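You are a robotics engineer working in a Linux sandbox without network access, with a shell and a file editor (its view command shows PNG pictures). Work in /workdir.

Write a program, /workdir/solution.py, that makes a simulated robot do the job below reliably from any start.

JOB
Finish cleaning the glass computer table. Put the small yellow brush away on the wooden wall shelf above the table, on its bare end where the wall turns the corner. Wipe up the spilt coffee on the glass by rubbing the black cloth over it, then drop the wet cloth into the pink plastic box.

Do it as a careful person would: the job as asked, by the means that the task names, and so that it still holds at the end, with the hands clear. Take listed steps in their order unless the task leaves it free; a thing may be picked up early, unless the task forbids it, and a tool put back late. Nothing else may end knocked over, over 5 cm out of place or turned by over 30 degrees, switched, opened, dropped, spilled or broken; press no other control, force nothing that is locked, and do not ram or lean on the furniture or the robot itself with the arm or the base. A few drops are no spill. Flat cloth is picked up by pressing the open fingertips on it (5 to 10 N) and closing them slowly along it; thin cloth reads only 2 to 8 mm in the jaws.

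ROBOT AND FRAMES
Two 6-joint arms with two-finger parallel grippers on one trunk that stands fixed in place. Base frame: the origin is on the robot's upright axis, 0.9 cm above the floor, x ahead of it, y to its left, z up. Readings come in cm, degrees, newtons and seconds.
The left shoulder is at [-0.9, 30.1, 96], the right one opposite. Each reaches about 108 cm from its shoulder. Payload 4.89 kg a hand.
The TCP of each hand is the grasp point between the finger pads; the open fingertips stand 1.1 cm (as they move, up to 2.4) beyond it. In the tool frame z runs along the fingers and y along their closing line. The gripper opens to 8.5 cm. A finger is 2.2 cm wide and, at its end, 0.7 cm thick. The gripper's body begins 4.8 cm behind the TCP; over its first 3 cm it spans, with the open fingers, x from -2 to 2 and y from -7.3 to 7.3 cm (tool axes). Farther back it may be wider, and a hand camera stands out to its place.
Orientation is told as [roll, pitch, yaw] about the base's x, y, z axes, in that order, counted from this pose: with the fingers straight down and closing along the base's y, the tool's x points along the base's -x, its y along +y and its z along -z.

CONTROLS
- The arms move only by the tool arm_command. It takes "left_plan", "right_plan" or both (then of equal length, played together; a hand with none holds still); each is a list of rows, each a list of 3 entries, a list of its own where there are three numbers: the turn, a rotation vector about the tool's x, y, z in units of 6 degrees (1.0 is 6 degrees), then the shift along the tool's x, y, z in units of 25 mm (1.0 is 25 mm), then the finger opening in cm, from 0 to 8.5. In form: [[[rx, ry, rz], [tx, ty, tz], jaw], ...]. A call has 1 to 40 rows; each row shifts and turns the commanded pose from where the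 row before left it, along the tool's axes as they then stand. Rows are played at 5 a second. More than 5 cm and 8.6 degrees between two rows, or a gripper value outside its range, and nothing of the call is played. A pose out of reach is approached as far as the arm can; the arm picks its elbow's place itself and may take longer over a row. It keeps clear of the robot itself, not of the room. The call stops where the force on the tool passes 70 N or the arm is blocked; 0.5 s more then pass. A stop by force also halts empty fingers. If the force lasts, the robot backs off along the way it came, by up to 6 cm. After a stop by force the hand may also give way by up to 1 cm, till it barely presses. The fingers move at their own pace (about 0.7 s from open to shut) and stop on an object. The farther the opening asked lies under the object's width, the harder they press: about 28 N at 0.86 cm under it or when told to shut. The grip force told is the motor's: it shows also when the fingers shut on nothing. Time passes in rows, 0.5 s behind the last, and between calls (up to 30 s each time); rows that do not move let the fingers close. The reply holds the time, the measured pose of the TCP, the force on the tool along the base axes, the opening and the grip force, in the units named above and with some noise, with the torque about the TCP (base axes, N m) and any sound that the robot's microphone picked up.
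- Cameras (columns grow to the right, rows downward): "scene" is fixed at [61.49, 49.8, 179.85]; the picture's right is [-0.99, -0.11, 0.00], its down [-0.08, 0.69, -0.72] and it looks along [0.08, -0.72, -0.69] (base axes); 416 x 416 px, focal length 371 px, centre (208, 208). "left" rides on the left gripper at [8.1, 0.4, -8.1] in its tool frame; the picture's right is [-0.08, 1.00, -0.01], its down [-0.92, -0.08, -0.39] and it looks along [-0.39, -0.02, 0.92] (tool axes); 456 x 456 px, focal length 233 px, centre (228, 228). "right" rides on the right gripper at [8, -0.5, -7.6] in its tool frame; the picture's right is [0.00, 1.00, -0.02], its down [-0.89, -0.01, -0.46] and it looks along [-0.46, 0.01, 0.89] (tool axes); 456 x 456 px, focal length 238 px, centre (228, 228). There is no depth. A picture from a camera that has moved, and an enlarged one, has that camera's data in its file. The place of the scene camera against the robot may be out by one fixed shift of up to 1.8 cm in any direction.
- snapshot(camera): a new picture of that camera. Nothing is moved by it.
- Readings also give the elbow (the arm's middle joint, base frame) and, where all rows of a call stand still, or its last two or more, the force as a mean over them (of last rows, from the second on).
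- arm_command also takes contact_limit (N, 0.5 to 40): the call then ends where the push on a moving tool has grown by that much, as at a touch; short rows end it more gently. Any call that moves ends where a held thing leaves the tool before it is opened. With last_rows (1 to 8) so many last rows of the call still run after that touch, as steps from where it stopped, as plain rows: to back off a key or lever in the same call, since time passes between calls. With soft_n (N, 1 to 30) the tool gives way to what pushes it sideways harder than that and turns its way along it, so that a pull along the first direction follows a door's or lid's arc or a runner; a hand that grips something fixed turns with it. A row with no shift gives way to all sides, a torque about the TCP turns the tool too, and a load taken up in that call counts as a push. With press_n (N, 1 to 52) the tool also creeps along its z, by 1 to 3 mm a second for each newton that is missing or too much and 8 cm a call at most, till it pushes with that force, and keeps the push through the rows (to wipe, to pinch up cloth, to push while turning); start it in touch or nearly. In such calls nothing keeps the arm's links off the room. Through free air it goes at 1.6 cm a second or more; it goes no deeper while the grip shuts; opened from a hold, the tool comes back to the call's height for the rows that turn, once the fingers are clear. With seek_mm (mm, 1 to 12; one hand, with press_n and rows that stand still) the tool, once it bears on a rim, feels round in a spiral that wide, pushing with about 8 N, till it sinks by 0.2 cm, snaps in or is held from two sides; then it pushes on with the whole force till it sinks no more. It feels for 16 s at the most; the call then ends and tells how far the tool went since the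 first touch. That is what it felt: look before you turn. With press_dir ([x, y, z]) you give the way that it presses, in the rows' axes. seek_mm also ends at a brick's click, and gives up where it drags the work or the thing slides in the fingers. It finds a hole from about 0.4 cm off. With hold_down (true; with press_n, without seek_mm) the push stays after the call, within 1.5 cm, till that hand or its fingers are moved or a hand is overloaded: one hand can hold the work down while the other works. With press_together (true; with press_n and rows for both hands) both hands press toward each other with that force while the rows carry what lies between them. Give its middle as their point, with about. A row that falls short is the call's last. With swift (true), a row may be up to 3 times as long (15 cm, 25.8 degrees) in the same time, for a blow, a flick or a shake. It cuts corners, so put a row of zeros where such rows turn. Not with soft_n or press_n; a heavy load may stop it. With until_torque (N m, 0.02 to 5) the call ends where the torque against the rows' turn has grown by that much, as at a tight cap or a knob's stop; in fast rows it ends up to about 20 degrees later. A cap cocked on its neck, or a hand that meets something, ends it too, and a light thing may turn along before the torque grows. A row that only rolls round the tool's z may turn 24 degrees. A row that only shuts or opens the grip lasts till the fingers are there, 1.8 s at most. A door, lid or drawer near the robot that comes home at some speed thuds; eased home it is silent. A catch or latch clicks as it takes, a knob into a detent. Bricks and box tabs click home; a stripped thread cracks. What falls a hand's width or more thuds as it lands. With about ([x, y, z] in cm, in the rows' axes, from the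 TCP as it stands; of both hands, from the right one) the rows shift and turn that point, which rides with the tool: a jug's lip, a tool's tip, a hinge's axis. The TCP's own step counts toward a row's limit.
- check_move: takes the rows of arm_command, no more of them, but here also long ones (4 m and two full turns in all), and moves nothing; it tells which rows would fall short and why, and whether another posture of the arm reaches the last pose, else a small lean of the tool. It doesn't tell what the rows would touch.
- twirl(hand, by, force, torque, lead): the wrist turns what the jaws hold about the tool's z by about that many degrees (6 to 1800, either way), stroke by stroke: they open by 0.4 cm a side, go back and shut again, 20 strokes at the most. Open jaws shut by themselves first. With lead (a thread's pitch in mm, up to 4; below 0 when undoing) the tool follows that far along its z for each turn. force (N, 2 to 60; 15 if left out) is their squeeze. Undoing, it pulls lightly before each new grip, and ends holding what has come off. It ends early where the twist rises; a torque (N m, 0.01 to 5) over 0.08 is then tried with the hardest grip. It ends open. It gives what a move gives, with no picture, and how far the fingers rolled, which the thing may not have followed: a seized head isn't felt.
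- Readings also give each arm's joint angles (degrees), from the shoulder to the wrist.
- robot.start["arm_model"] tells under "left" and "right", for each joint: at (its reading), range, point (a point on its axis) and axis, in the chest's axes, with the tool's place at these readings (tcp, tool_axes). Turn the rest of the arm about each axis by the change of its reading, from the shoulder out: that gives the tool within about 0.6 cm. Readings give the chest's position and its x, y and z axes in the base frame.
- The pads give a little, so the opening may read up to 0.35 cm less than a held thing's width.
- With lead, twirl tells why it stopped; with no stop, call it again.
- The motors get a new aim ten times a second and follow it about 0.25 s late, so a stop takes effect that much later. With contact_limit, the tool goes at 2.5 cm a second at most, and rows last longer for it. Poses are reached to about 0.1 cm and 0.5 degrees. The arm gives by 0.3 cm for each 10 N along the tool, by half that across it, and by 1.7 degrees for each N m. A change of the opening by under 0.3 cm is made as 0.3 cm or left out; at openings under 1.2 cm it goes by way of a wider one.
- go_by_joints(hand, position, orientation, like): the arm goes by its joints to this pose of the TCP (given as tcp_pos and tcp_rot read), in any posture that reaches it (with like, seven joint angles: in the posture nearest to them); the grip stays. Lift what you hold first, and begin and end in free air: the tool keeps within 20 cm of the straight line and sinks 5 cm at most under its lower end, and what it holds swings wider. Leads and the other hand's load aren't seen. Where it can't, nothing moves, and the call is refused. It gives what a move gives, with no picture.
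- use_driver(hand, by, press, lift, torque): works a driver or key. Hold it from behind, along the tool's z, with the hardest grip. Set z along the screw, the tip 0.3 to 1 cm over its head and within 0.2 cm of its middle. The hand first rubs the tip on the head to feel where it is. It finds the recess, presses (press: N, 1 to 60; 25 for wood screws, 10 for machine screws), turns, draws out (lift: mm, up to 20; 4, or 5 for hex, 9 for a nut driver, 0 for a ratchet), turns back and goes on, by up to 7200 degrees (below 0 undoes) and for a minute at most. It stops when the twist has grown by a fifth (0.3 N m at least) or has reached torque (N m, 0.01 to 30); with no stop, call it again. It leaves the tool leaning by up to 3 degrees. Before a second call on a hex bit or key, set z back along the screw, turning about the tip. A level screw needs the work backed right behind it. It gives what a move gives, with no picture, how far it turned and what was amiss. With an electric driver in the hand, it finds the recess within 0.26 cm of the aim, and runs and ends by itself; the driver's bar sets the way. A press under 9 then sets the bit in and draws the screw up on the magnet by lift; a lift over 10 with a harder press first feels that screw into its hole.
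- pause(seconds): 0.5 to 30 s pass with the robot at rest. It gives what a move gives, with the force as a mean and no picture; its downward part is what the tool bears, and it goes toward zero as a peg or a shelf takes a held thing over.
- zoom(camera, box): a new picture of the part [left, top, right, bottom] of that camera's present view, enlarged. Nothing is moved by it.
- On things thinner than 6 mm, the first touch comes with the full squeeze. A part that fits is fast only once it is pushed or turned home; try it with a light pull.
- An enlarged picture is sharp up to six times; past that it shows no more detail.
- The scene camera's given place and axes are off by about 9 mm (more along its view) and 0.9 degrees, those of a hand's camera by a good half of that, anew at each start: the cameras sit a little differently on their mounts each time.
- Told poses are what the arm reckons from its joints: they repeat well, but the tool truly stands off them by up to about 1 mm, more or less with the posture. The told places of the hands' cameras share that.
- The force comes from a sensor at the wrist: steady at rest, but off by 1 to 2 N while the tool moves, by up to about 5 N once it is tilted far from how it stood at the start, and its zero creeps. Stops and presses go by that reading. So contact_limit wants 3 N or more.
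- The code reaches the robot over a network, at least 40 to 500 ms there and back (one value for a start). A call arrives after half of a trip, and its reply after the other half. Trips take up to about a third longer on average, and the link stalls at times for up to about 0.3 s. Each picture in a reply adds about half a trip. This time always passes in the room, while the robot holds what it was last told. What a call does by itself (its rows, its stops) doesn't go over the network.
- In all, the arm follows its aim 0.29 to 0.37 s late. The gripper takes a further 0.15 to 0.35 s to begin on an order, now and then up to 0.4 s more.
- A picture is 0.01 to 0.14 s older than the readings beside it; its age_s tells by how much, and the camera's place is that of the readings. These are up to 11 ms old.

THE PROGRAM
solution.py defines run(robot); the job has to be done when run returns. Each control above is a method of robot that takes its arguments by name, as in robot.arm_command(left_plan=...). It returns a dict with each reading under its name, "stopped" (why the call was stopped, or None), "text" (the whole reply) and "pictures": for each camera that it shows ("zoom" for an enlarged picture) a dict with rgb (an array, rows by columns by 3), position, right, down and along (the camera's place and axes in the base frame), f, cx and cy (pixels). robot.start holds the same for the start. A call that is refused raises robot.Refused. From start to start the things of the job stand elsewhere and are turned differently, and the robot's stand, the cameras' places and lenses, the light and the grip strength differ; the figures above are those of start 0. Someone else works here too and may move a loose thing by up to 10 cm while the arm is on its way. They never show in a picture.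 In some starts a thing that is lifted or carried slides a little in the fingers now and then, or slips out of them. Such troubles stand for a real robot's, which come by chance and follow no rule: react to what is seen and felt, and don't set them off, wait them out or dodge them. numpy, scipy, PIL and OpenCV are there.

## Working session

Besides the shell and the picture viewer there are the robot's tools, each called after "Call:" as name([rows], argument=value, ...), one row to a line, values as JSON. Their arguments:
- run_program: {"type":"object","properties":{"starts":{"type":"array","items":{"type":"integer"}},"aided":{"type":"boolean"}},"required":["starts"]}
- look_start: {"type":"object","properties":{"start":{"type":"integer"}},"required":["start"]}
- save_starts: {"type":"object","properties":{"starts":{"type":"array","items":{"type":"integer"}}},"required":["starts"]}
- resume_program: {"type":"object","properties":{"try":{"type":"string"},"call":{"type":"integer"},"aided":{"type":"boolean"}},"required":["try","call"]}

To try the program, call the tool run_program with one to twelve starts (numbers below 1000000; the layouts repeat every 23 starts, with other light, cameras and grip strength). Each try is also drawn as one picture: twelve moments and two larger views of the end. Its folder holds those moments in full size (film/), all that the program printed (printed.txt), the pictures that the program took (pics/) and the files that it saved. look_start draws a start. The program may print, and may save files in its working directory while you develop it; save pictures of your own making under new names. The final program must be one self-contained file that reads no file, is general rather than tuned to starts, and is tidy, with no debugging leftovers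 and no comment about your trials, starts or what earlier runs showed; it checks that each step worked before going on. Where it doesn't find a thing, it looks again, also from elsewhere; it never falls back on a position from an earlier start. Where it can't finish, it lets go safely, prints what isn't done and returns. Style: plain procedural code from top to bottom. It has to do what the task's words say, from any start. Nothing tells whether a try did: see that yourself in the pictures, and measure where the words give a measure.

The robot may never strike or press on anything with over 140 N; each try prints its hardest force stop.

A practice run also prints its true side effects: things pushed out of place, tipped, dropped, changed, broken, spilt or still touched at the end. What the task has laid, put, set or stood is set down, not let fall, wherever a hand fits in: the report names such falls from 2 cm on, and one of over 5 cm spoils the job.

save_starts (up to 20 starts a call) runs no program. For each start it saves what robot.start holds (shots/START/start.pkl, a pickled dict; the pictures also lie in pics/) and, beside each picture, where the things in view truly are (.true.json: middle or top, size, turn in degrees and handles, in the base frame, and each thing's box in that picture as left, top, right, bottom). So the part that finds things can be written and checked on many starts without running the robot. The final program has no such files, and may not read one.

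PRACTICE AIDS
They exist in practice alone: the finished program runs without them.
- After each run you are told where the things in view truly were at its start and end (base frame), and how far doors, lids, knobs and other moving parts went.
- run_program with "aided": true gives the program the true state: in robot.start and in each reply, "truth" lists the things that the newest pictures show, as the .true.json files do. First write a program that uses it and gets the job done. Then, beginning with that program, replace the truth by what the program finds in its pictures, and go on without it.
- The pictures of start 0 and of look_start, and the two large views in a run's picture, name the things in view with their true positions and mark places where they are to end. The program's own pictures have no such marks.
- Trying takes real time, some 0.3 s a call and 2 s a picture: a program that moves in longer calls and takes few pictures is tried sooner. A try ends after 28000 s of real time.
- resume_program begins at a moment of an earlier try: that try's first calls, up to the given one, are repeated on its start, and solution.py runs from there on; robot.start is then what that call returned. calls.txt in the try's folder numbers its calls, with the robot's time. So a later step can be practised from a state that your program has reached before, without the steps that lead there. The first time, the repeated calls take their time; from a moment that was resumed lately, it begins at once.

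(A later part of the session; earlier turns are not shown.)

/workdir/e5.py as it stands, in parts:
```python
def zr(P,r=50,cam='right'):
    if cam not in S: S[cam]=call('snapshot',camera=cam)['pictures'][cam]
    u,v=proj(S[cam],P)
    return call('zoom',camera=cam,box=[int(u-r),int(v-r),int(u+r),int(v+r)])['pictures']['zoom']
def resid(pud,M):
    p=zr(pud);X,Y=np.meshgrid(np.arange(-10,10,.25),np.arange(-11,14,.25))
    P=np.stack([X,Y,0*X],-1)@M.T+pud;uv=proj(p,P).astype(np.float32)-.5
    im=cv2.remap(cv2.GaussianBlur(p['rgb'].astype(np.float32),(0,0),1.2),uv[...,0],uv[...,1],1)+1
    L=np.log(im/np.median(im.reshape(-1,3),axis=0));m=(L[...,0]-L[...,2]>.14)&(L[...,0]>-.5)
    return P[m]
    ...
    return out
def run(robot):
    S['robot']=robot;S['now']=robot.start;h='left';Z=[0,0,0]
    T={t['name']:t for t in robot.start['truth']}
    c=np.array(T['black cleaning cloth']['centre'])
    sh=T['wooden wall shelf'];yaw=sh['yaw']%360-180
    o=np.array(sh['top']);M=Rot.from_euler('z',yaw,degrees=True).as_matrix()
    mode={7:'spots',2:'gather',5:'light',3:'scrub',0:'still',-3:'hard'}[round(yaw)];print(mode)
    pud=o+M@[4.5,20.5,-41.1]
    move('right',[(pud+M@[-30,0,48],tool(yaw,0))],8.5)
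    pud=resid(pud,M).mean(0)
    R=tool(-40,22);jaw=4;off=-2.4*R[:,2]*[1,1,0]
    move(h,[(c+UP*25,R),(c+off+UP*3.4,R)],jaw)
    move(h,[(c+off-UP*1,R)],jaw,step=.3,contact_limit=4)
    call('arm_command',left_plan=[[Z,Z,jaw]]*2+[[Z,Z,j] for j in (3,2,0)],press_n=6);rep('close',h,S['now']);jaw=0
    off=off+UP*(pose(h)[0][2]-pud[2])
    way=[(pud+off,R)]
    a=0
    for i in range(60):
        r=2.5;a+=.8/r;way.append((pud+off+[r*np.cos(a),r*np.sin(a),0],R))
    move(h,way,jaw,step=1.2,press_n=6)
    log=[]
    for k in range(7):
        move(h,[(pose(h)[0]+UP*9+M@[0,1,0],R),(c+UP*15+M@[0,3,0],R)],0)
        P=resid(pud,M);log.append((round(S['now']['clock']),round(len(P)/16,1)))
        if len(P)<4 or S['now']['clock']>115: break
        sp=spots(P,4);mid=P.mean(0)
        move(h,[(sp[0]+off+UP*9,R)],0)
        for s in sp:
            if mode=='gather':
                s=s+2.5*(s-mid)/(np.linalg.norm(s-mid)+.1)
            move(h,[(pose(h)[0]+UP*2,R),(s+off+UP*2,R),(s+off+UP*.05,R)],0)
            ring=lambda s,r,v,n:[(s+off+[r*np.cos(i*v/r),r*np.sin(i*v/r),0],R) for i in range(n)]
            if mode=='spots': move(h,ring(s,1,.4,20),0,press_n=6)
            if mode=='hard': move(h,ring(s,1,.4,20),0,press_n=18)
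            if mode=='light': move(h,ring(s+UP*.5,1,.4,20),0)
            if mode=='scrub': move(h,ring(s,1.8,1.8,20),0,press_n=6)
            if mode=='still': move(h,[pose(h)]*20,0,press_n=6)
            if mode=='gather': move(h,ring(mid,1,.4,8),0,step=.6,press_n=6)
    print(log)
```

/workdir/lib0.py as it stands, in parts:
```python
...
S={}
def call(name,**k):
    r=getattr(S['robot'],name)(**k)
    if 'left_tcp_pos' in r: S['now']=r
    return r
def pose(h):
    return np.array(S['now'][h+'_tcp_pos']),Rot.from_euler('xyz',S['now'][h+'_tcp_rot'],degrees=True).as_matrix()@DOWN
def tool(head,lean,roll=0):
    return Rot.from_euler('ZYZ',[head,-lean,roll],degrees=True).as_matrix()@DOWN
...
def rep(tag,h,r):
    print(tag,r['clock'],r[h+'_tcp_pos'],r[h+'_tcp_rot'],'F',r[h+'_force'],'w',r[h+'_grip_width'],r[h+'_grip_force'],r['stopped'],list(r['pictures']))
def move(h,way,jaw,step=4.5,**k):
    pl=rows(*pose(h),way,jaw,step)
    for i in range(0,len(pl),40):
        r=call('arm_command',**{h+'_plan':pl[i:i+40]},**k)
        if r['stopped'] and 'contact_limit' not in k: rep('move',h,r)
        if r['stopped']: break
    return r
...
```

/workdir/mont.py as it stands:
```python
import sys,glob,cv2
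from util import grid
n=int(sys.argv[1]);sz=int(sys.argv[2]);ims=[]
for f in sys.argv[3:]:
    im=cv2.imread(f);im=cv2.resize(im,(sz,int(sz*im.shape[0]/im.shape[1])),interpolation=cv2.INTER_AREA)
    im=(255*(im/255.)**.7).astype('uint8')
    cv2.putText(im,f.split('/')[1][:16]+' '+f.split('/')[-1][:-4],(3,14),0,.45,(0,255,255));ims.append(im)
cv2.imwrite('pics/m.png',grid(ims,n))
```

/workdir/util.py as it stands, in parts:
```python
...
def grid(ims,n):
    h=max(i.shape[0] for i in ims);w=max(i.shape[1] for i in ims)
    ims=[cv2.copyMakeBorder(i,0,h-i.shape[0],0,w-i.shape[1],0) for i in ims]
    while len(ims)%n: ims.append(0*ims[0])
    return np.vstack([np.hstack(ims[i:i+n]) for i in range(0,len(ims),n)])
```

Call:
run_program(starts=[18,13,1,3,8,12], aided=true)

```text
start 18: the program ran to its end; ended at 151 s after 37 calls; force stops 0; side effects: black cloth is still touched; picture: runs/009_start18/film.png
truly, at the start (base frame, cm): small yellow brush middle [76.5, 19.4, 76.2], turned -19.0 degrees; wooden wall shelf top [75.4, -28.6, 116.7], turned -173.0 degrees; black cleaning cloth middle [78.6, 8.4, 75.6], its own corners [[84.4, 16.6, 75.6], [70.1, 13.7, 75.6], [72.4, 0.6, 75.8], [85.7, 1.5, 75.6]], 100% lying open; pink plastic box middle [96.7, 29.6, 81.2], turned -83.0 degrees
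truly, at the end (base frame, cm): small yellow brush middle [76.5, 19.4, 76.2], turned -19.0 degrees; wooden wall shelf top [75.4, -28.6, 116.7], turned -173.0 degrees; black cleaning cloth middle [78.1, 14.7, 84.0], its own corners [[78.2, 14.9, 79.4], [75.2, 13.6, 81.9], [77.9, 14.9, 79.6], [80.7, 11.8, 80.3]], 16% lying open; pink plastic box middle [96.7, 29.6, 81.2], turned -83.0 degrees; black computer mouse middle [95.8, 5.7, 77.3], turned -142.0 degrees; right mouse button middle [96.5, 3.1, 77.7], turned to -0.0 degrees (shut 0.0, open 2.0); mouse scroll wheel middle [97.5, 3.6, 77.6], turned to 0.0 degrees (shut 0.0, open 360.0); left mouse button middle [98.3, 4.5, 77.7], turned to -0.0 degrees (shut 0.0, open 2.0); keyboard usb plug middle [107.0, 5.7, 76.0], turned -128.0 degrees; number pad enter key middle [110.7, 11.8, 76.9], slid to -0.0 (shut 0.0, open 0.2); number pad plus key middle [111.2, 8.0, 76.9], slid to -0.0 (shut 0.0, open 0.2); number pad point key middle [112.4, 13.0, 76.9], slid to -0.0 (shut 0.0, open 0.2); right shift key middle [120.4, 12.1, 76.9], slid to -0.0 (shut 0.0, open 0.2)
truly, parts that move: right mouse button turns from 0 (shut) to 2 (open) degrees: -0 at the start, -0 to -0 on the way, -0 at the end; mouse scroll wheel turns from 0 (shut) to 360 (open) degrees: 0 at the start, 0 to 0 on the way, 0 at the end; left mouse button turns from 0 (shut) to 2 (open) degrees: -0 at the start, -0 to -0 on the way, -0 at the end; number pad enter key slides from 0 (shut) to 2 (open) mm: -0 at the start, -0 to -0 on the way, -0 at the end; number pad plus key slides from 0 (shut) to 2 (open) mm: -0 at the start, -0 to -0 on the way, -0 at the end; number pad point key slides from 0 (shut) to 2 (open) mm: -0 at the start, -0 to -0 on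 the way, -0 at the end; right shift key slides from 0 (shut) to 2 (open) mm: -0 at the start, -0 to -0 on the way, -0 at the end
both
close 10.7 [77.96, 9.01, 78.31] [-0.1, -24.2, -39.9] F [0.9, -1.6, 6.2] w 0.21 27.2 None []
[(45, 41.9), (71, 47.0), (99, 32.1), (126, 24.5), (150, 18.4)]

start 13: the program ran to its end; ended at 164 s after 52 calls; force stops 0; side effects: black cloth is still touched; picture: runs/009_start13/film.png
truly, at the start (base frame, cm): small yellow brush middle [69.3, 16.1, 75.4], turned -174.0 degrees; wooden wall shelf top [72.6, -31.9, 115.9], turned -178.0 degrees; black cleaning cloth middle [78.5, 4.8, 74.8], its own corners [[84.8, 12.5, 75.0], [70.4, 10.6, 74.9], [71.7, -2.6, 75.0], [85.1, -2.6, 74.8]], 100% lying open; pink plastic box middle [98.1, 24.5, 79.9], turned -88.0 degrees
truly, at the end (base frame, cm): small yellow brush middle [69.3, 16.1, 75.4], turned -174.0 degrees; wooden wall shelf top [72.6, -31.9, 115.9], turned -178.0 degrees; black cleaning cloth middle [78.8, 11.1, 83.1], its own corners [[80.8, 10.8, 78.0], [75.2, 11.5, 80.2], [78.0, 11.4, 79.2], [79.2, 7.8, 82.6]], 18% lying open; pink plastic box middle [98.1, 24.5, 79.9], turned -88.0 degrees; right mouse button middle [98.7, 9.8, 76.9], turned to -0.0 degrees (shut 0.0, open 2.0); left mouse button middle [100.4, 8.3, 76.9], turned to -0.0 degrees (shut 0.0, open 2.0); black computer mouse middle [101.1, 11.0, 76.5], turned 141.0 degrees; keyboard usb plug middle [107.3, 9.7, 75.2], turned -178.0 degrees; number pad enter key middle [110.7, 5.8, 76.1], slid to -0.0 (shut 0.0, open 0.2); number pad plus key middle [110.9, 2.0, 76.1], slid to -0.0 (shut 0.0, open 0.2); number pad point key middle [112.6, 6.8, 76.1], slid to -0.0 (shut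 0.0, open 0.2); number pad three key middle [112.7, 4.9, 76.1], slid to -0.0 (shut 0.0, open 0.2); number pad minus key middle [111.1, -0.9, 76.1], slid to -0.0 (shut 0.0, open 0.2); number pad six key middle [112.8, 3.0, 76.1], slid to -0.0 (shut 0.0, open 0.2); number pad nine key middle [112.9, 1.1, 76.1], slid to -0.0 (shut 0.0, open 0.2); number pad two key middle [114.6, 5.0, 76.1], slid to -0.0 (shut 0.0, open 0.2)
truly, parts that move: right mouse button turns from 0 (shut) to 2 (open) degrees: -0 at the start, -0 to -0 on the way, -0 at the end; left mouse button turns from 0 (shut) to 2 (open) degrees: -0 at the start, -0 to -0 on the way, -0 at the end; number pad enter key slides from 0 (shut) to 2 (open) mm: -0 at the start, -0 to -0 on the way, -0 at the end; number pad plus key slides from 0 (shut) to 2 (open) mm: -0 at the start, -0 to -0 on the way, -0 at the end; number pad minus key slides from 0 (shut) to 2 (open) mm: -0 at the start, -0 to -0 on the way, -0 at the end; number pad point key slides from 0 (shut) to 2 (open) mm: -0 at the start, -0 to -0 on the way, -0 at the end; number pad three key slides from 0 (shut) to 2 (open) mm: -0 at the start, -0 to -0 on the way, -0 at the end; number pad six key slides from 0 (shut) to 2 (open) mm: -0 at the start, -0 to -0 on the way, -0 at the end
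base
close 24.9 [77.79, 5.31, 77.4] [0.1, -24.3, -39.9] F [-1.0, 0.0, 8.0] w 0.2 15.9 None []
[(56, 76.0), (89, 35.5), (118, 35.1), (141, 25.4), (163, 14.0)]

start 1: the program ran to its end; ended at 156 s after 50 calls; force stops 0; side effects: black cloth is still touched; picture: runs/009_start1/film.png
truly, at the start (base frame, cm): small yellow brush middle [64.6, 18.5, 75.4], turned -60.0 degrees; wooden wall shelf top [75.6, -32.8, 115.9], turned -175.0 degrees; black cleaning cloth middle [79.8, 4.1, 74.9], its own corners [[85.8, 12.1, 75.0], [71.5, 9.6, 74.9], [73.4, -3.6, 75.1], [86.7, -3.0, 74.9]], 100% lying open; pink plastic box middle [98.6, 24.7, 79.9], turned -85.0 degrees
truly, at the end (base frame, cm): small yellow brush middle [64.6, 18.5, 75.4], turned -60.0 degrees; wooden wall shelf top [75.6, -32.8, 115.9], turned -175.0 degrees; black cleaning cloth middle [79.8, 10.5, 83.7], its own corners [[81.4, 12.2, 78.9], [76.2, 10.4, 81.6], [80.2, 11.1, 80.2], [81.6, 8.0, 80.1]], 17% lying open; pink plastic box middle [98.6, 24.7, 79.9], turned -85.0 degrees; right mouse button middle [99.4, 3.0, 76.9], turned to -0.0 degrees (shut 0.0, open 2.0); black computer mouse middle [100.0, 5.6, 76.5], turned -168.0 degrees; left mouse button middle [101.6, 3.4, 76.9], turned to -0.0 degrees (shut 0.0, open 2.0); keyboard usb plug middle [109.3, 0.9, 75.2], turned -167.0 degrees; number pad enter key middle [112.0, 6.5, 76.2], slid to -0.0 (shut 0.0, open 0.2); number pad plus key middle [112.3, 2.8, 76.2], slid to -0.0 (shut 0.0, open 0.2); number pad zero key middle [116.6, 8.0, 76.2], slid to -0.0 (shut 0.0, open 0.2); backslash key middle [120.9, 2.6, 76.2], slid to -0.0 (shut 0.0, open 0.2); enter key middle [121.4, 4.6, 76.2], slid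 to -0.0 (shut 0.0, open 0.2); right shift key middle [121.7, 6.5, 76.2], slid to -0.0 (shut 0.0, open 0.2)
truly, parts that move: right mouse button turns from 0 (shut) to 2 (open) degrees: -0 at the start, -0 to -0 on the way, -0 at the end; left mouse button turns from 0 (shut) to 2 (open) degrees: -0 at the start, -0 to -0 on the way, -0 at the end; number pad enter key slides from 0 (shut) to 2 (open) mm: -0 at the start, -0 to -0 on the way, -0 at the end; number pad plus key slides from 0 (shut) to 2 (open) mm: -0 at the start, -0 to -0 on the way, -0 at the end; number pad zero key slides from 0 (shut) to 2 (open) mm: -0 at the start, -0 to -0 on the way, -0 at the end; backslash key slides from 0 (shut) to 2 (open) mm: -0 at the start, -0 to -0 on the way, -0 at the end; enter key slides from 0 (shut) to 2 (open) mm: -0 at the start, -0 to -0 on the way, -0 at the end; right shift key slides from 0 (shut) to 2 (open) mm: -0 at the start, -0 to -0 on the way, -0 at the end
hover
close 15.9 [79.15, 4.63, 77.54] [0.1, -24.2, -39.9] F [0.8, -0.4, 6.9] w 0.16 50.4 None []
[(49, 81.1), (82, 22.9), (107, 35.3), (133, 27.6), (156, 8.6)]

start 3: the program ran to its end; ended at 151 s after 66 calls; force stops 0; side effects: black cloth is still touched; picture: runs/009_start3/film.png
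truly, at the start (base frame, cm): small yellow brush middle [63.7, 17.8, 75.8], turned 15.0 degrees; wooden wall shelf top [72.3, -36.8, 116.2], turned -177.0 degrees; black cleaning cloth middle [77.7, 0.0, 75.2], its own corners [[83.9, 7.9, 75.4], [69.5, 5.7, 75.2], [71.0, -7.4, 75.4], [84.3, -7.3, 75.2]], 100% lying open; pink plastic box middle [97.0, 20.1, 80.3], turned -87.0 degrees
truly, at the end (base frame, cm): small yellow brush middle [63.7, 17.8, 75.8], turned 15.0 degrees; wooden wall shelf top [72.3, -36.8, 116.2], turned -177.0 degrees; black cleaning cloth middle [77.8, 6.5, 84.7], its own corners [[77.4, 6.5, 80.2], [73.9, 7.6, 82.3], [76.0, 6.5, 81.7], [79.6, 4.9, 80.8]], 19% lying open; pink plastic box middle [97.0, 20.1, 80.3], turned -87.0 degrees; black computer mouse middle [94.9, 5.0, 76.9], turned -97.0 degrees; left mouse button middle [97.5, 5.8, 77.3], turned to -0.0 degrees (shut 0.0, open 2.0); right mouse button middle [97.2, 3.5, 77.3], turned to -0.0 degrees (shut 0.0, open 2.0); mouse scroll wheel middle [97.6, 4.6, 77.2], turned to 0.0 degrees (shut 0.0, open 360.0); keyboard usb plug middle [104.9, 3.6, 75.5], turned 166.0 degrees; number pad enter key middle [109.9, 1.5, 76.5], slid to -0.0 (shut 0.0, open 0.2); number pad plus key middle [110.1, -2.3, 76.5], slid to -0.0 (shut 0.0, open 0.2); number pad zero key middle [114.6, 2.8, 76.5], slid to -0.0 (shut 0.0, open 0.2); right arrow key middle [117.8, 3.0, 76.5], slid to -0.0 (shut 0.0, open 0.2); backslash key middle [118.7, -2.6, 76.5], slid to -0.0 (shut 0.0, open 0.2); enter key middle [119.2, -0.7, 76.5], slid to -0.0 (shut 0.0, open 0.2); right shift key middle [119.6, 1.3, 76.5], slid to -0.0 (shut 0.0, open 0.2)
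truly, parts that move: right mouse button turns from 0 (shut) to 2 (open) degrees: -0 at the start, -0 to -0 on the way, -0 at the end; mouse scroll wheel turns from 0 (shut) to 360 (open) degrees: 0 at the start, 0 to 0 on the way, 0 at the end; left mouse button turns from 0 (shut) to 2 (open) degrees: -0 at the start, -0 to -0 on the way, -0 at the end; number pad enter key slides from 0 (shut) to 2 (open) mm: -0 at the start, -0 to -0 on the way, -0 at the end; number pad plus key slides from 0 (shut) to 2 (open) mm: -0 at the start, -0 to -0 on the way, -0 at the end; number pad zero key slides from 0 (shut) to 2 (open) mm: -0 at the start, -0 to -0 on the way, -0 at the end; right arrow key slides from 0 (shut) to 2 (open) mm: -0 at the start, -0 to -0 on the way, -0 at the end; backslash key slides from 0 (shut) to 2 (open) mm: -0 at the start, -0 to -0 on the way, -0 at the end
big
close 15.8 [77.01, 0.54, 77.86] [-0.2, -24.5, -40.1] F [0.2, 1.0, 6.2] w 0.22 65.8 None []
[(47, 120.1), (82, 61.3), (103, 6.9), (118, 2.6), (126, 1.2), (135, 0.3), (140, 0.6), (146, 0.8), (151, 0.2)]

start 8: the program ran to its end; ended at 156 s after 46 calls; force stops 0; side effects: black cloth is still touched; picture: runs/009_start8/film.png
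truly, at the start (base frame, cm): small yellow brush middle [72.4, 16.6, 75.3], turned 129.0 degrees; wooden wall shelf top [72.0, -35.0, 115.7], turned 180.0 degrees; black cleaning cloth middle [79.7, 1.3, 74.7], its own corners [[86.3, 8.8, 74.9], [71.9, 7.5, 74.7], [72.5, -5.7, 74.9], [85.9, -6.4, 74.7]], 100% lying open; pink plastic box middle [101.2, 19.9, 80.4], turned -90.0 degrees
truly, at the end (base frame, cm): small yellow brush middle [72.4, 16.6, 75.3], turned 129.0 degrees; wooden wall shelf top [72.0, -35.0, 115.7], turned 180.0 degrees; black cleaning cloth middle [81.0, 7.4, 82.2], its own corners [[82.8, 7.6, 82.0], [78.5, 9.4, 81.3], [81.7, 7.4, 75.7], [82.2, 6.9, 76.3]], 15% lying open; pink plastic box middle [101.2, 19.9, 80.4], turned -90.0 degrees; right mouse button middle [99.0, -1.6, 76.8], turned to -0.0 degrees (shut 0.0, open 2.0); black computer mouse middle [99.9, 1.0, 76.4], turned -174.0 degrees; left mouse button middle [101.3, -1.3, 76.8], turned to -0.0 degrees (shut 0.0, open 2.0); keyboard usb plug middle [104.9, -4.5, 75.0], turned -172.0 degrees; number pad enter key middle [111.9, 0.8, 76.0], slid to -0.0 (shut 0.0, open 0.2); number pad plus key middle [111.9, -3.0, 76.0], slid to -0.0 (shut 0.0, open 0.2); number pad zero key middle [116.6, 1.8, 76.0], slid to -0.0 (shut 0.0, open 0.2); backslash key middle [120.4, -3.9, 76.0], slid to -0.0 (shut 0.0, open 0.2); enter key middle [121.1, -2.0, 76.0], slid to -0.0 (shut 0.0, open 0.2); right shift key middle [121.6, -0.1, 76.0], slid to -0.0 (shut 0.0, open 0.2)
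truly, parts that move: right mouse button turns from 0 (shut) to 2 (open) degrees: -0 at the start, -0 to -0 on the way, -0 at the end; mouse scroll wheel turns from 0 (shut) to 360 (open) degrees: 0 at the start, 0 to 0 on the way, 0 at the end; left mouse button turns from 0 (shut) to 2 (open) degrees: -0 at the start, -0 to -0 on the way, -0 at the end; number pad enter key slides from 0 (shut) to 2 (open) mm: -0 at the start, -0 to -0 on the way, -0 at the end; number pad plus key slides from 0 (shut) to 2 (open) mm: -0 at the start, -0 to -0 on the way, -0 at the end; number pad zero key slides from 0 (shut) to 2 (open) mm: -0 at the start, -0 to -0 on the way, -0 at the end; backslash key slides from 0 (shut) to 2 (open) mm: -0 at the start, -0 to -0 on the way, -0 at the end; enter key slides from 0 (shut) to 2 (open) mm: -0 at the start, -0 to -0 on the way, -0 at the end
edge
close 20.9 [79.16, 5.87, 77.41] [0.1, -24.5, -40.0] F [-0.7, 0.4, 5.9] w 0.16 86.4 None []
[(55, 108.5), (95, 43.4), (129, 19.9), (156, 2.7)]

start 12: the program ran to its end; ended at 152 s after 76 calls; force stops 0; side effects: black cloth is still touched; picture: runs/009_start12/film.png
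truly, at the start (base frame, cm): small yellow brush middle [74.6, 14.2, 76.2], turned -109.0 degrees; wooden wall shelf top [69.4, -40.2, 116.7], turned 177.0 degrees; black cleaning cloth middle [79.0, -4.3, 75.7], its own corners [[86.0, 2.8, 75.8], [71.5, 2.3, 75.7], [71.5, -10.9, 75.9], [84.7, -12.3, 75.7]], 100% lying open; pink plastic box middle [101.4, 13.1, 81.5], turned -93.0 degrees
truly, at the end (base frame, cm): small yellow brush middle [74.6, 14.2, 76.2], turned -109.0 degrees; wooden wall shelf top [69.4, -40.2, 116.7], turned 177.0 degrees; black cleaning cloth middle [80.0, 2.6, 83.5], its own corners [[81.5, 1.8, 78.5], [77.0, 3.0, 80.6], [79.7, 3.9, 79.4], [83.3, 0.2, 81.1]], 17% lying open; pink plastic box middle [101.4, 13.1, 81.5], turned -93.0 degrees; black computer mouse middle [97.9, -10.1, 77.4], turned -146.0 degrees; right mouse button middle [98.4, -12.8, 77.7], turned to -0.0 degrees (shut 0.0, open 2.0); left mouse button middle [100.2, -11.6, 77.8], turned to -0.0 degrees (shut 0.0, open 2.0); keyboard usb plug middle [104.3, -12.3, 76.0], turned 118.0 degrees; number pad enter key middle [111.1, -6.5, 77.0], slid to -0.0 (shut 0.0, open 0.2); number pad plus key middle [110.9, -10.3, 77.0], slid to -0.0 (shut 0.0, open 0.2); number pad zero key middle [115.9, -5.8, 77.0], slid to -0.0 (shut 0.0, open 0.2); right arrow key middle [119.1, -6.0, 77.0], slid to -0.0 (shut 0.0, open 0.2); backslash key middle [119.3, -11.7, 77.0], slid to -0.0 (shut 0.0, open 0.2); enter key middle [120.1, -9.8, 77.0], slid to -0.0 (shut 0.0, open 0.2); right shift key middle [120.7, -7.9, 77.0], slid to -0.0 (shut 0.0, open 0.2)
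truly, parts that move: right mouse button turns from 0 (shut) to 2 (open) degrees: -0 at the start, -0 to -0 on the way, -0 at the end; mouse scroll wheel turns from 0 (shut) to 360 (open) degrees: 0 at the start, 0 to 0 on the way, 0 at the end; left mouse button turns from 0 (shut) to 2 (open) degrees: -0 at the start, -0 to -0 on the way, -0 at the end; number pad enter key slides from 0 (shut) to 2 (open) mm: -0 at the start, -0 to -0 on the way, -0 at the end; number pad plus key slides from 0 (shut) to 2 (open) mm: -0 at the start, -0 to -0 on the way, -0 at the end; number pad zero key slides from 0 (shut) to 2 (open) mm: -0 at the start, -0 to -0 on the way, -0 at the end; right arrow key slides from 0 (shut) to 2 (open) mm: -0 at the start, -0 to -0 on the way, -0 at the end; backslash key slides from 0 (shut) to 2 (open) mm: -0 at the start, -0 to -0 on the way, -0 at the end
fast
close 16.4 [78.38, -3.73, 78.36] [0.2, -24.3, -40.1] F [1.9, 0.3, 7.1] w 0.2 53.1 None []
[(36, 54.6), (53, 11.3), (68, 25.1), (83, 29.6), (101, 30.5), (116, 31.0), (135, 27.6), (152, 27.5)]
```

```bash
cd /workdir; f(){ ls runs/009_start$1/pics/*zoom.png | sed -n "$2"; }; python3 mont.py 6 270 $(f 3 '2,6p;10p') $(f 8 2,5p) $(f 1 5,6p) $(f 12 '2,6p;9p')
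```

```text
(no output)
```

View /workdir/pics/m.png

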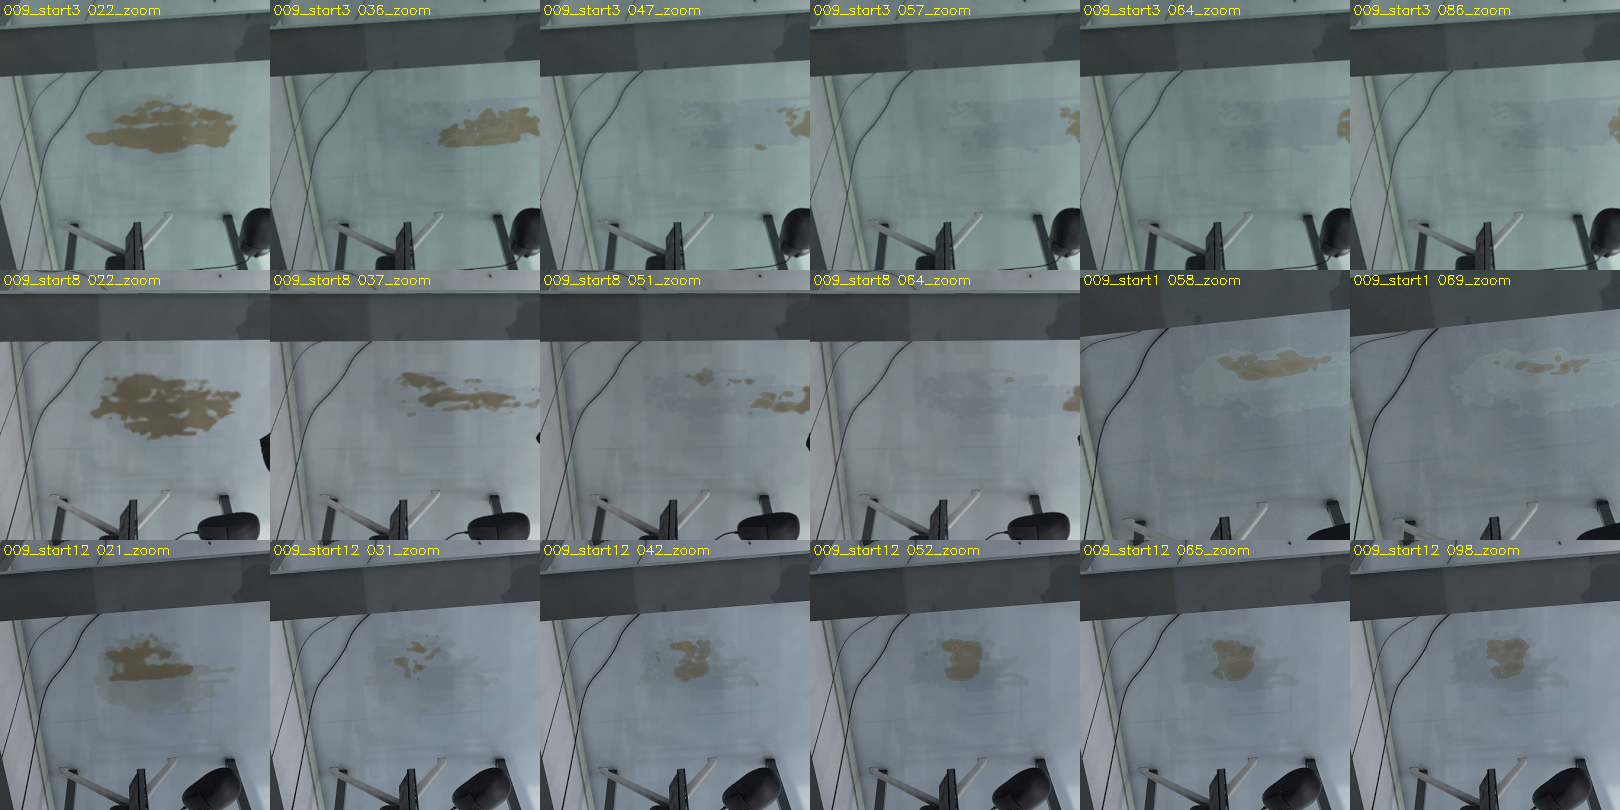

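```bash
cd /workdir; python3 - <<'E'
import cv2,glob,numpy as np
from util import grid
def cr(f,box,g):
    im=cv2.imread(f)[box[1]:box[3],box[0]:box[2]];return cv2.convertScaleAbs(cv2.resize(im,(400,400),interpolation=cv2.INTER_CUBIC),alpha=g)
ims=[cr('runs/005_start13/pics/003_zoom.png',(236,120,456,340),3),cr('runs/005_start13/pics/009_zoom.png',(120,120,340,340),4),cr('runs/005_start13/pics/012_zoom.png',(120,120,340,340),4),cr('runs/008_start8/pics/022_zoom.png',(120,120,340,340),4),
cr('runs/006_start13/pics/043_zoom.png',(256,150,456,350),4),cr('runs/004_start0/pics/047_left.png',(100,120,300,320),3),cr('runs/009_start3/film.png',(860,720,1060,920),1.6),cr('runs/009_start8/film.png',(860,720,1060,920),1.6)]
cv2.imwrite('pics/m.png',grid(ims,4))
for f,y in (('003',215),('021',218),('098',200)):
    im=cv2.GaussianBlur(cv2.imread(f'runs/009_start12/pics/{f}_zoom.png').astype(np.float32),(1,5),1)[y,150:340:5]
    print(f,np.round(-np.log(im[:,0]/im[0,0]),2))
E
```

```text
003 [-0.   -0.02 -0.02 -0.03 -0.01  0.04  0.82  1.24  1.39  1.44  1.46  1.5
  1.55  1.56  1.54  1.55  1.49  1.45  1.52  1.52  1.57  1.55  1.62  1.64
  1.59  1.52  1.45  1.16  0.58  0.05  0.02 -0.01 -0.02 -0.03 -0.06 -0.08
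 -0.09  1.58]
021 [-0.   -0.01 -0.02  0.01  0.15  0.17  0.2   0.22  0.54  0.61  0.26  0.26
  0.82  0.96  0.95  0.92  1.02  1.    1.02  1.02  1.01  0.99  0.99  1.
  1.02  0.99  1.04  0.95  0.91  0.88  0.95  0.94  0.88  0.88  0.86  0.54
  0.08  0.07]
098 [-0.    0.   -0.   -0.01  0.01  0.11  0.18  0.18  0.19  0.17  0.14  0.16
  0.15  0.13  0.13  0.16  0.12  0.35  0.39  0.45  0.45  0.53  0.47  0.49
  0.44  0.49  0.65  0.56  0.46  0.14  0.11  0.04 -0.03 -0.06 -0.1  -0.06
 -0.04 -0.06]
```

View /workdir/pics/m.png

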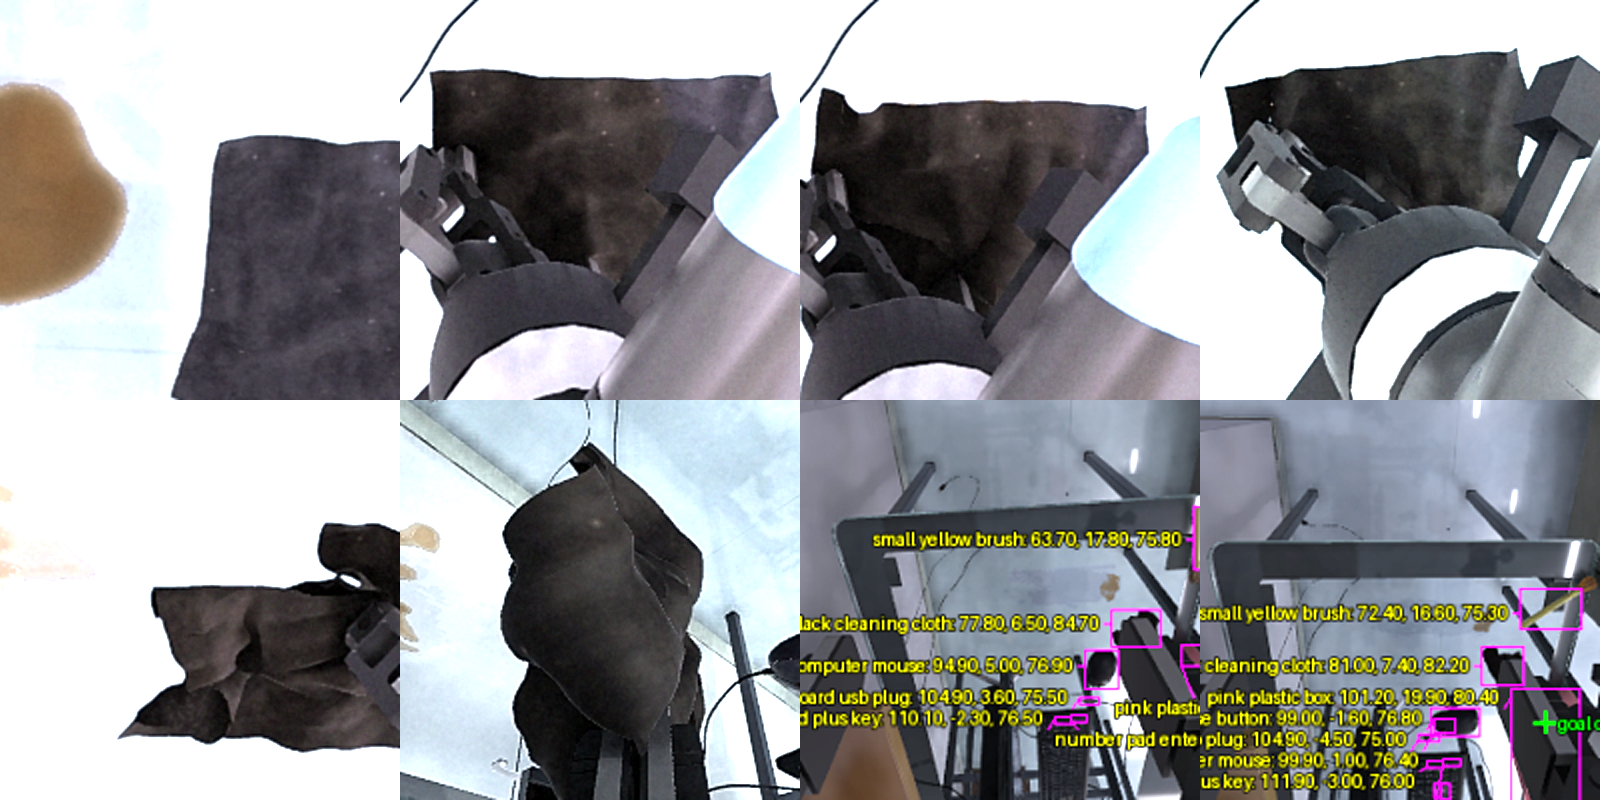

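```bash
cd /workdir; python3 - <<'E'
s=open('e5.py').read();s=s[:s.index('def run')].replace('np.arange(-11,14,.25)','np.arange(-13,26,.25)').replace('np.arange(-10,10,.25)','np.arange(-10,14,.25)').replace('r=50','r=75').replace('p=zr(pud)','p=zr(pud+M@[2,7,0])')
open('e8.py','w').write(s+'''
def run(robot):
    S['robot']=robot;S['now']=robot.start;h='left';Z=[0,0,0]
    T={t['name']:t for t in robot.start['truth']}
    c=np.array(T['black cleaning cloth']['centre'])
    sh=T['wooden wall shelf'];yaw=sh['yaw']%360-180
    o=np.array(sh['top']);M=Rot.from_euler('z',yaw,degrees=True).as_matrix()
    mode={4:'lay',2:'herd',5:'herdfast',3:'wring',0:'buff',-3:'hard'}[round(yaw)];print(mode)
    pud=o+M@[4.5,20.5,-41.1]
    move('right',[(pud+M@[-30,0,48],tool(yaw,0))],8.5)
    P=resid(pud,M);pud=P.mean(0)
    R=tool(-40,26);jaw=5;off=-2.4*R[:,2]*[1,1,0]
    move(h,[(c+UP*25,R),(c+off+UP*3.4,R)],jaw)
    def pinch(g):
        move(h,[(g-UP*1,R)],jaw,step=.3,contact_limit=4)
        call('arm_command',left_plan=[[Z,Z,jaw]]*2+[[Z,Z,j] for j in (jaw-1,2.5,0)],press_n=6);rep('close',h,S['now'])
    pinch(c+off)
    off[2]=pose(h)[0][2]-pud[2];log=[]
    def strokes(P,ang,lift,step,force,most,over=9):
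        d=M@[np.cos(np.radians(ang)),np.sin(np.radians(ang)),0];n=np.cross(d,UP);Q=P;lanes=[]
        while len(Q)>2 and len(lanes)<most:
            t=(Q-pud)@n;D=abs(t[:,None]-t[None])<1.5;i=D.sum(1).argmax();q=(Q[D[i]]-pud)@d
            lanes.append((t[D[i]].mean(),q.min()-2.5,q.max()+over));Q=Q[~D[i]]
        for t,a,b in sorted(lanes)[::-1]:
            A,B=[pud+off+M@np.clip(M.T@(t*n+e*d),[-11,-10,0],[6,26,0]) for e in (a,b)]
            p=pose(h)[0];p[2]=A[2]+lift
            move(h,[(p,R),(A+UP*lift,R),(A+UP*.05,R)],0);move(h,[(A,R)]*(3 if force>10 else 0)+[(B,R)],0,step=step,press_n=force)
    ang=90
    for k in range(20):
        mid=P.mean(0)
        if k<3: strokes(P,90,3,2.5,6,4)
        elif mode in('herd','herdfast'):
            y=(mid-pud)@M[:,1]
            if y>14: ang=-100
            strokes(P,ang,7,1.6 if mode=='herd' else 4.8,6,3)
        elif mode=='hard': strokes(P,90,7,1.6,30,3)
        elif mode=='buff':
            move(h,[(mid+off+UP*8,R),(mid+off,R)],0)
            move(h,[(mid+off+M@[3*np.sin(i*.5),8.5*(-1)**i,0],R) for i in range(28)],0,step=4.7,press_n=8)
        elif mode=='lay':
            move(h,[(mid+off+UP*8,R),(mid+off+UP*.5,R)],0);move(h,[pose(h)]*3,5);move(h,[(mid+off+UP*3,R)],5)
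            call('pause',seconds=25);zr(pud);pinch(mid+off*[1,1,0])
        elif mode=='wring':
            g=pud+M@[4-4*(k-3),20,0]
            move(h,[(g+off+UP*8,R),(g+off,R)],0);move(h,[pose(h)]*30,0,press_n=[6,20,45][k-3])
        move(h,[(pose(h)[0]+UP*9,R),(c+UP*20+M@[0,14,0],R)],0)
        P=resid(pud,M);log.append((round(S['now']['clock']),round(len(P)/16,1)))
        if len(P)<4 or S['now']['clock']>210 or (mode=='wring' and k==5) or (mode=='lay' and k==4): break
    print(log)
''')
E
cat lib0.py e8.py > solution.py
```

```text
(no output)
```

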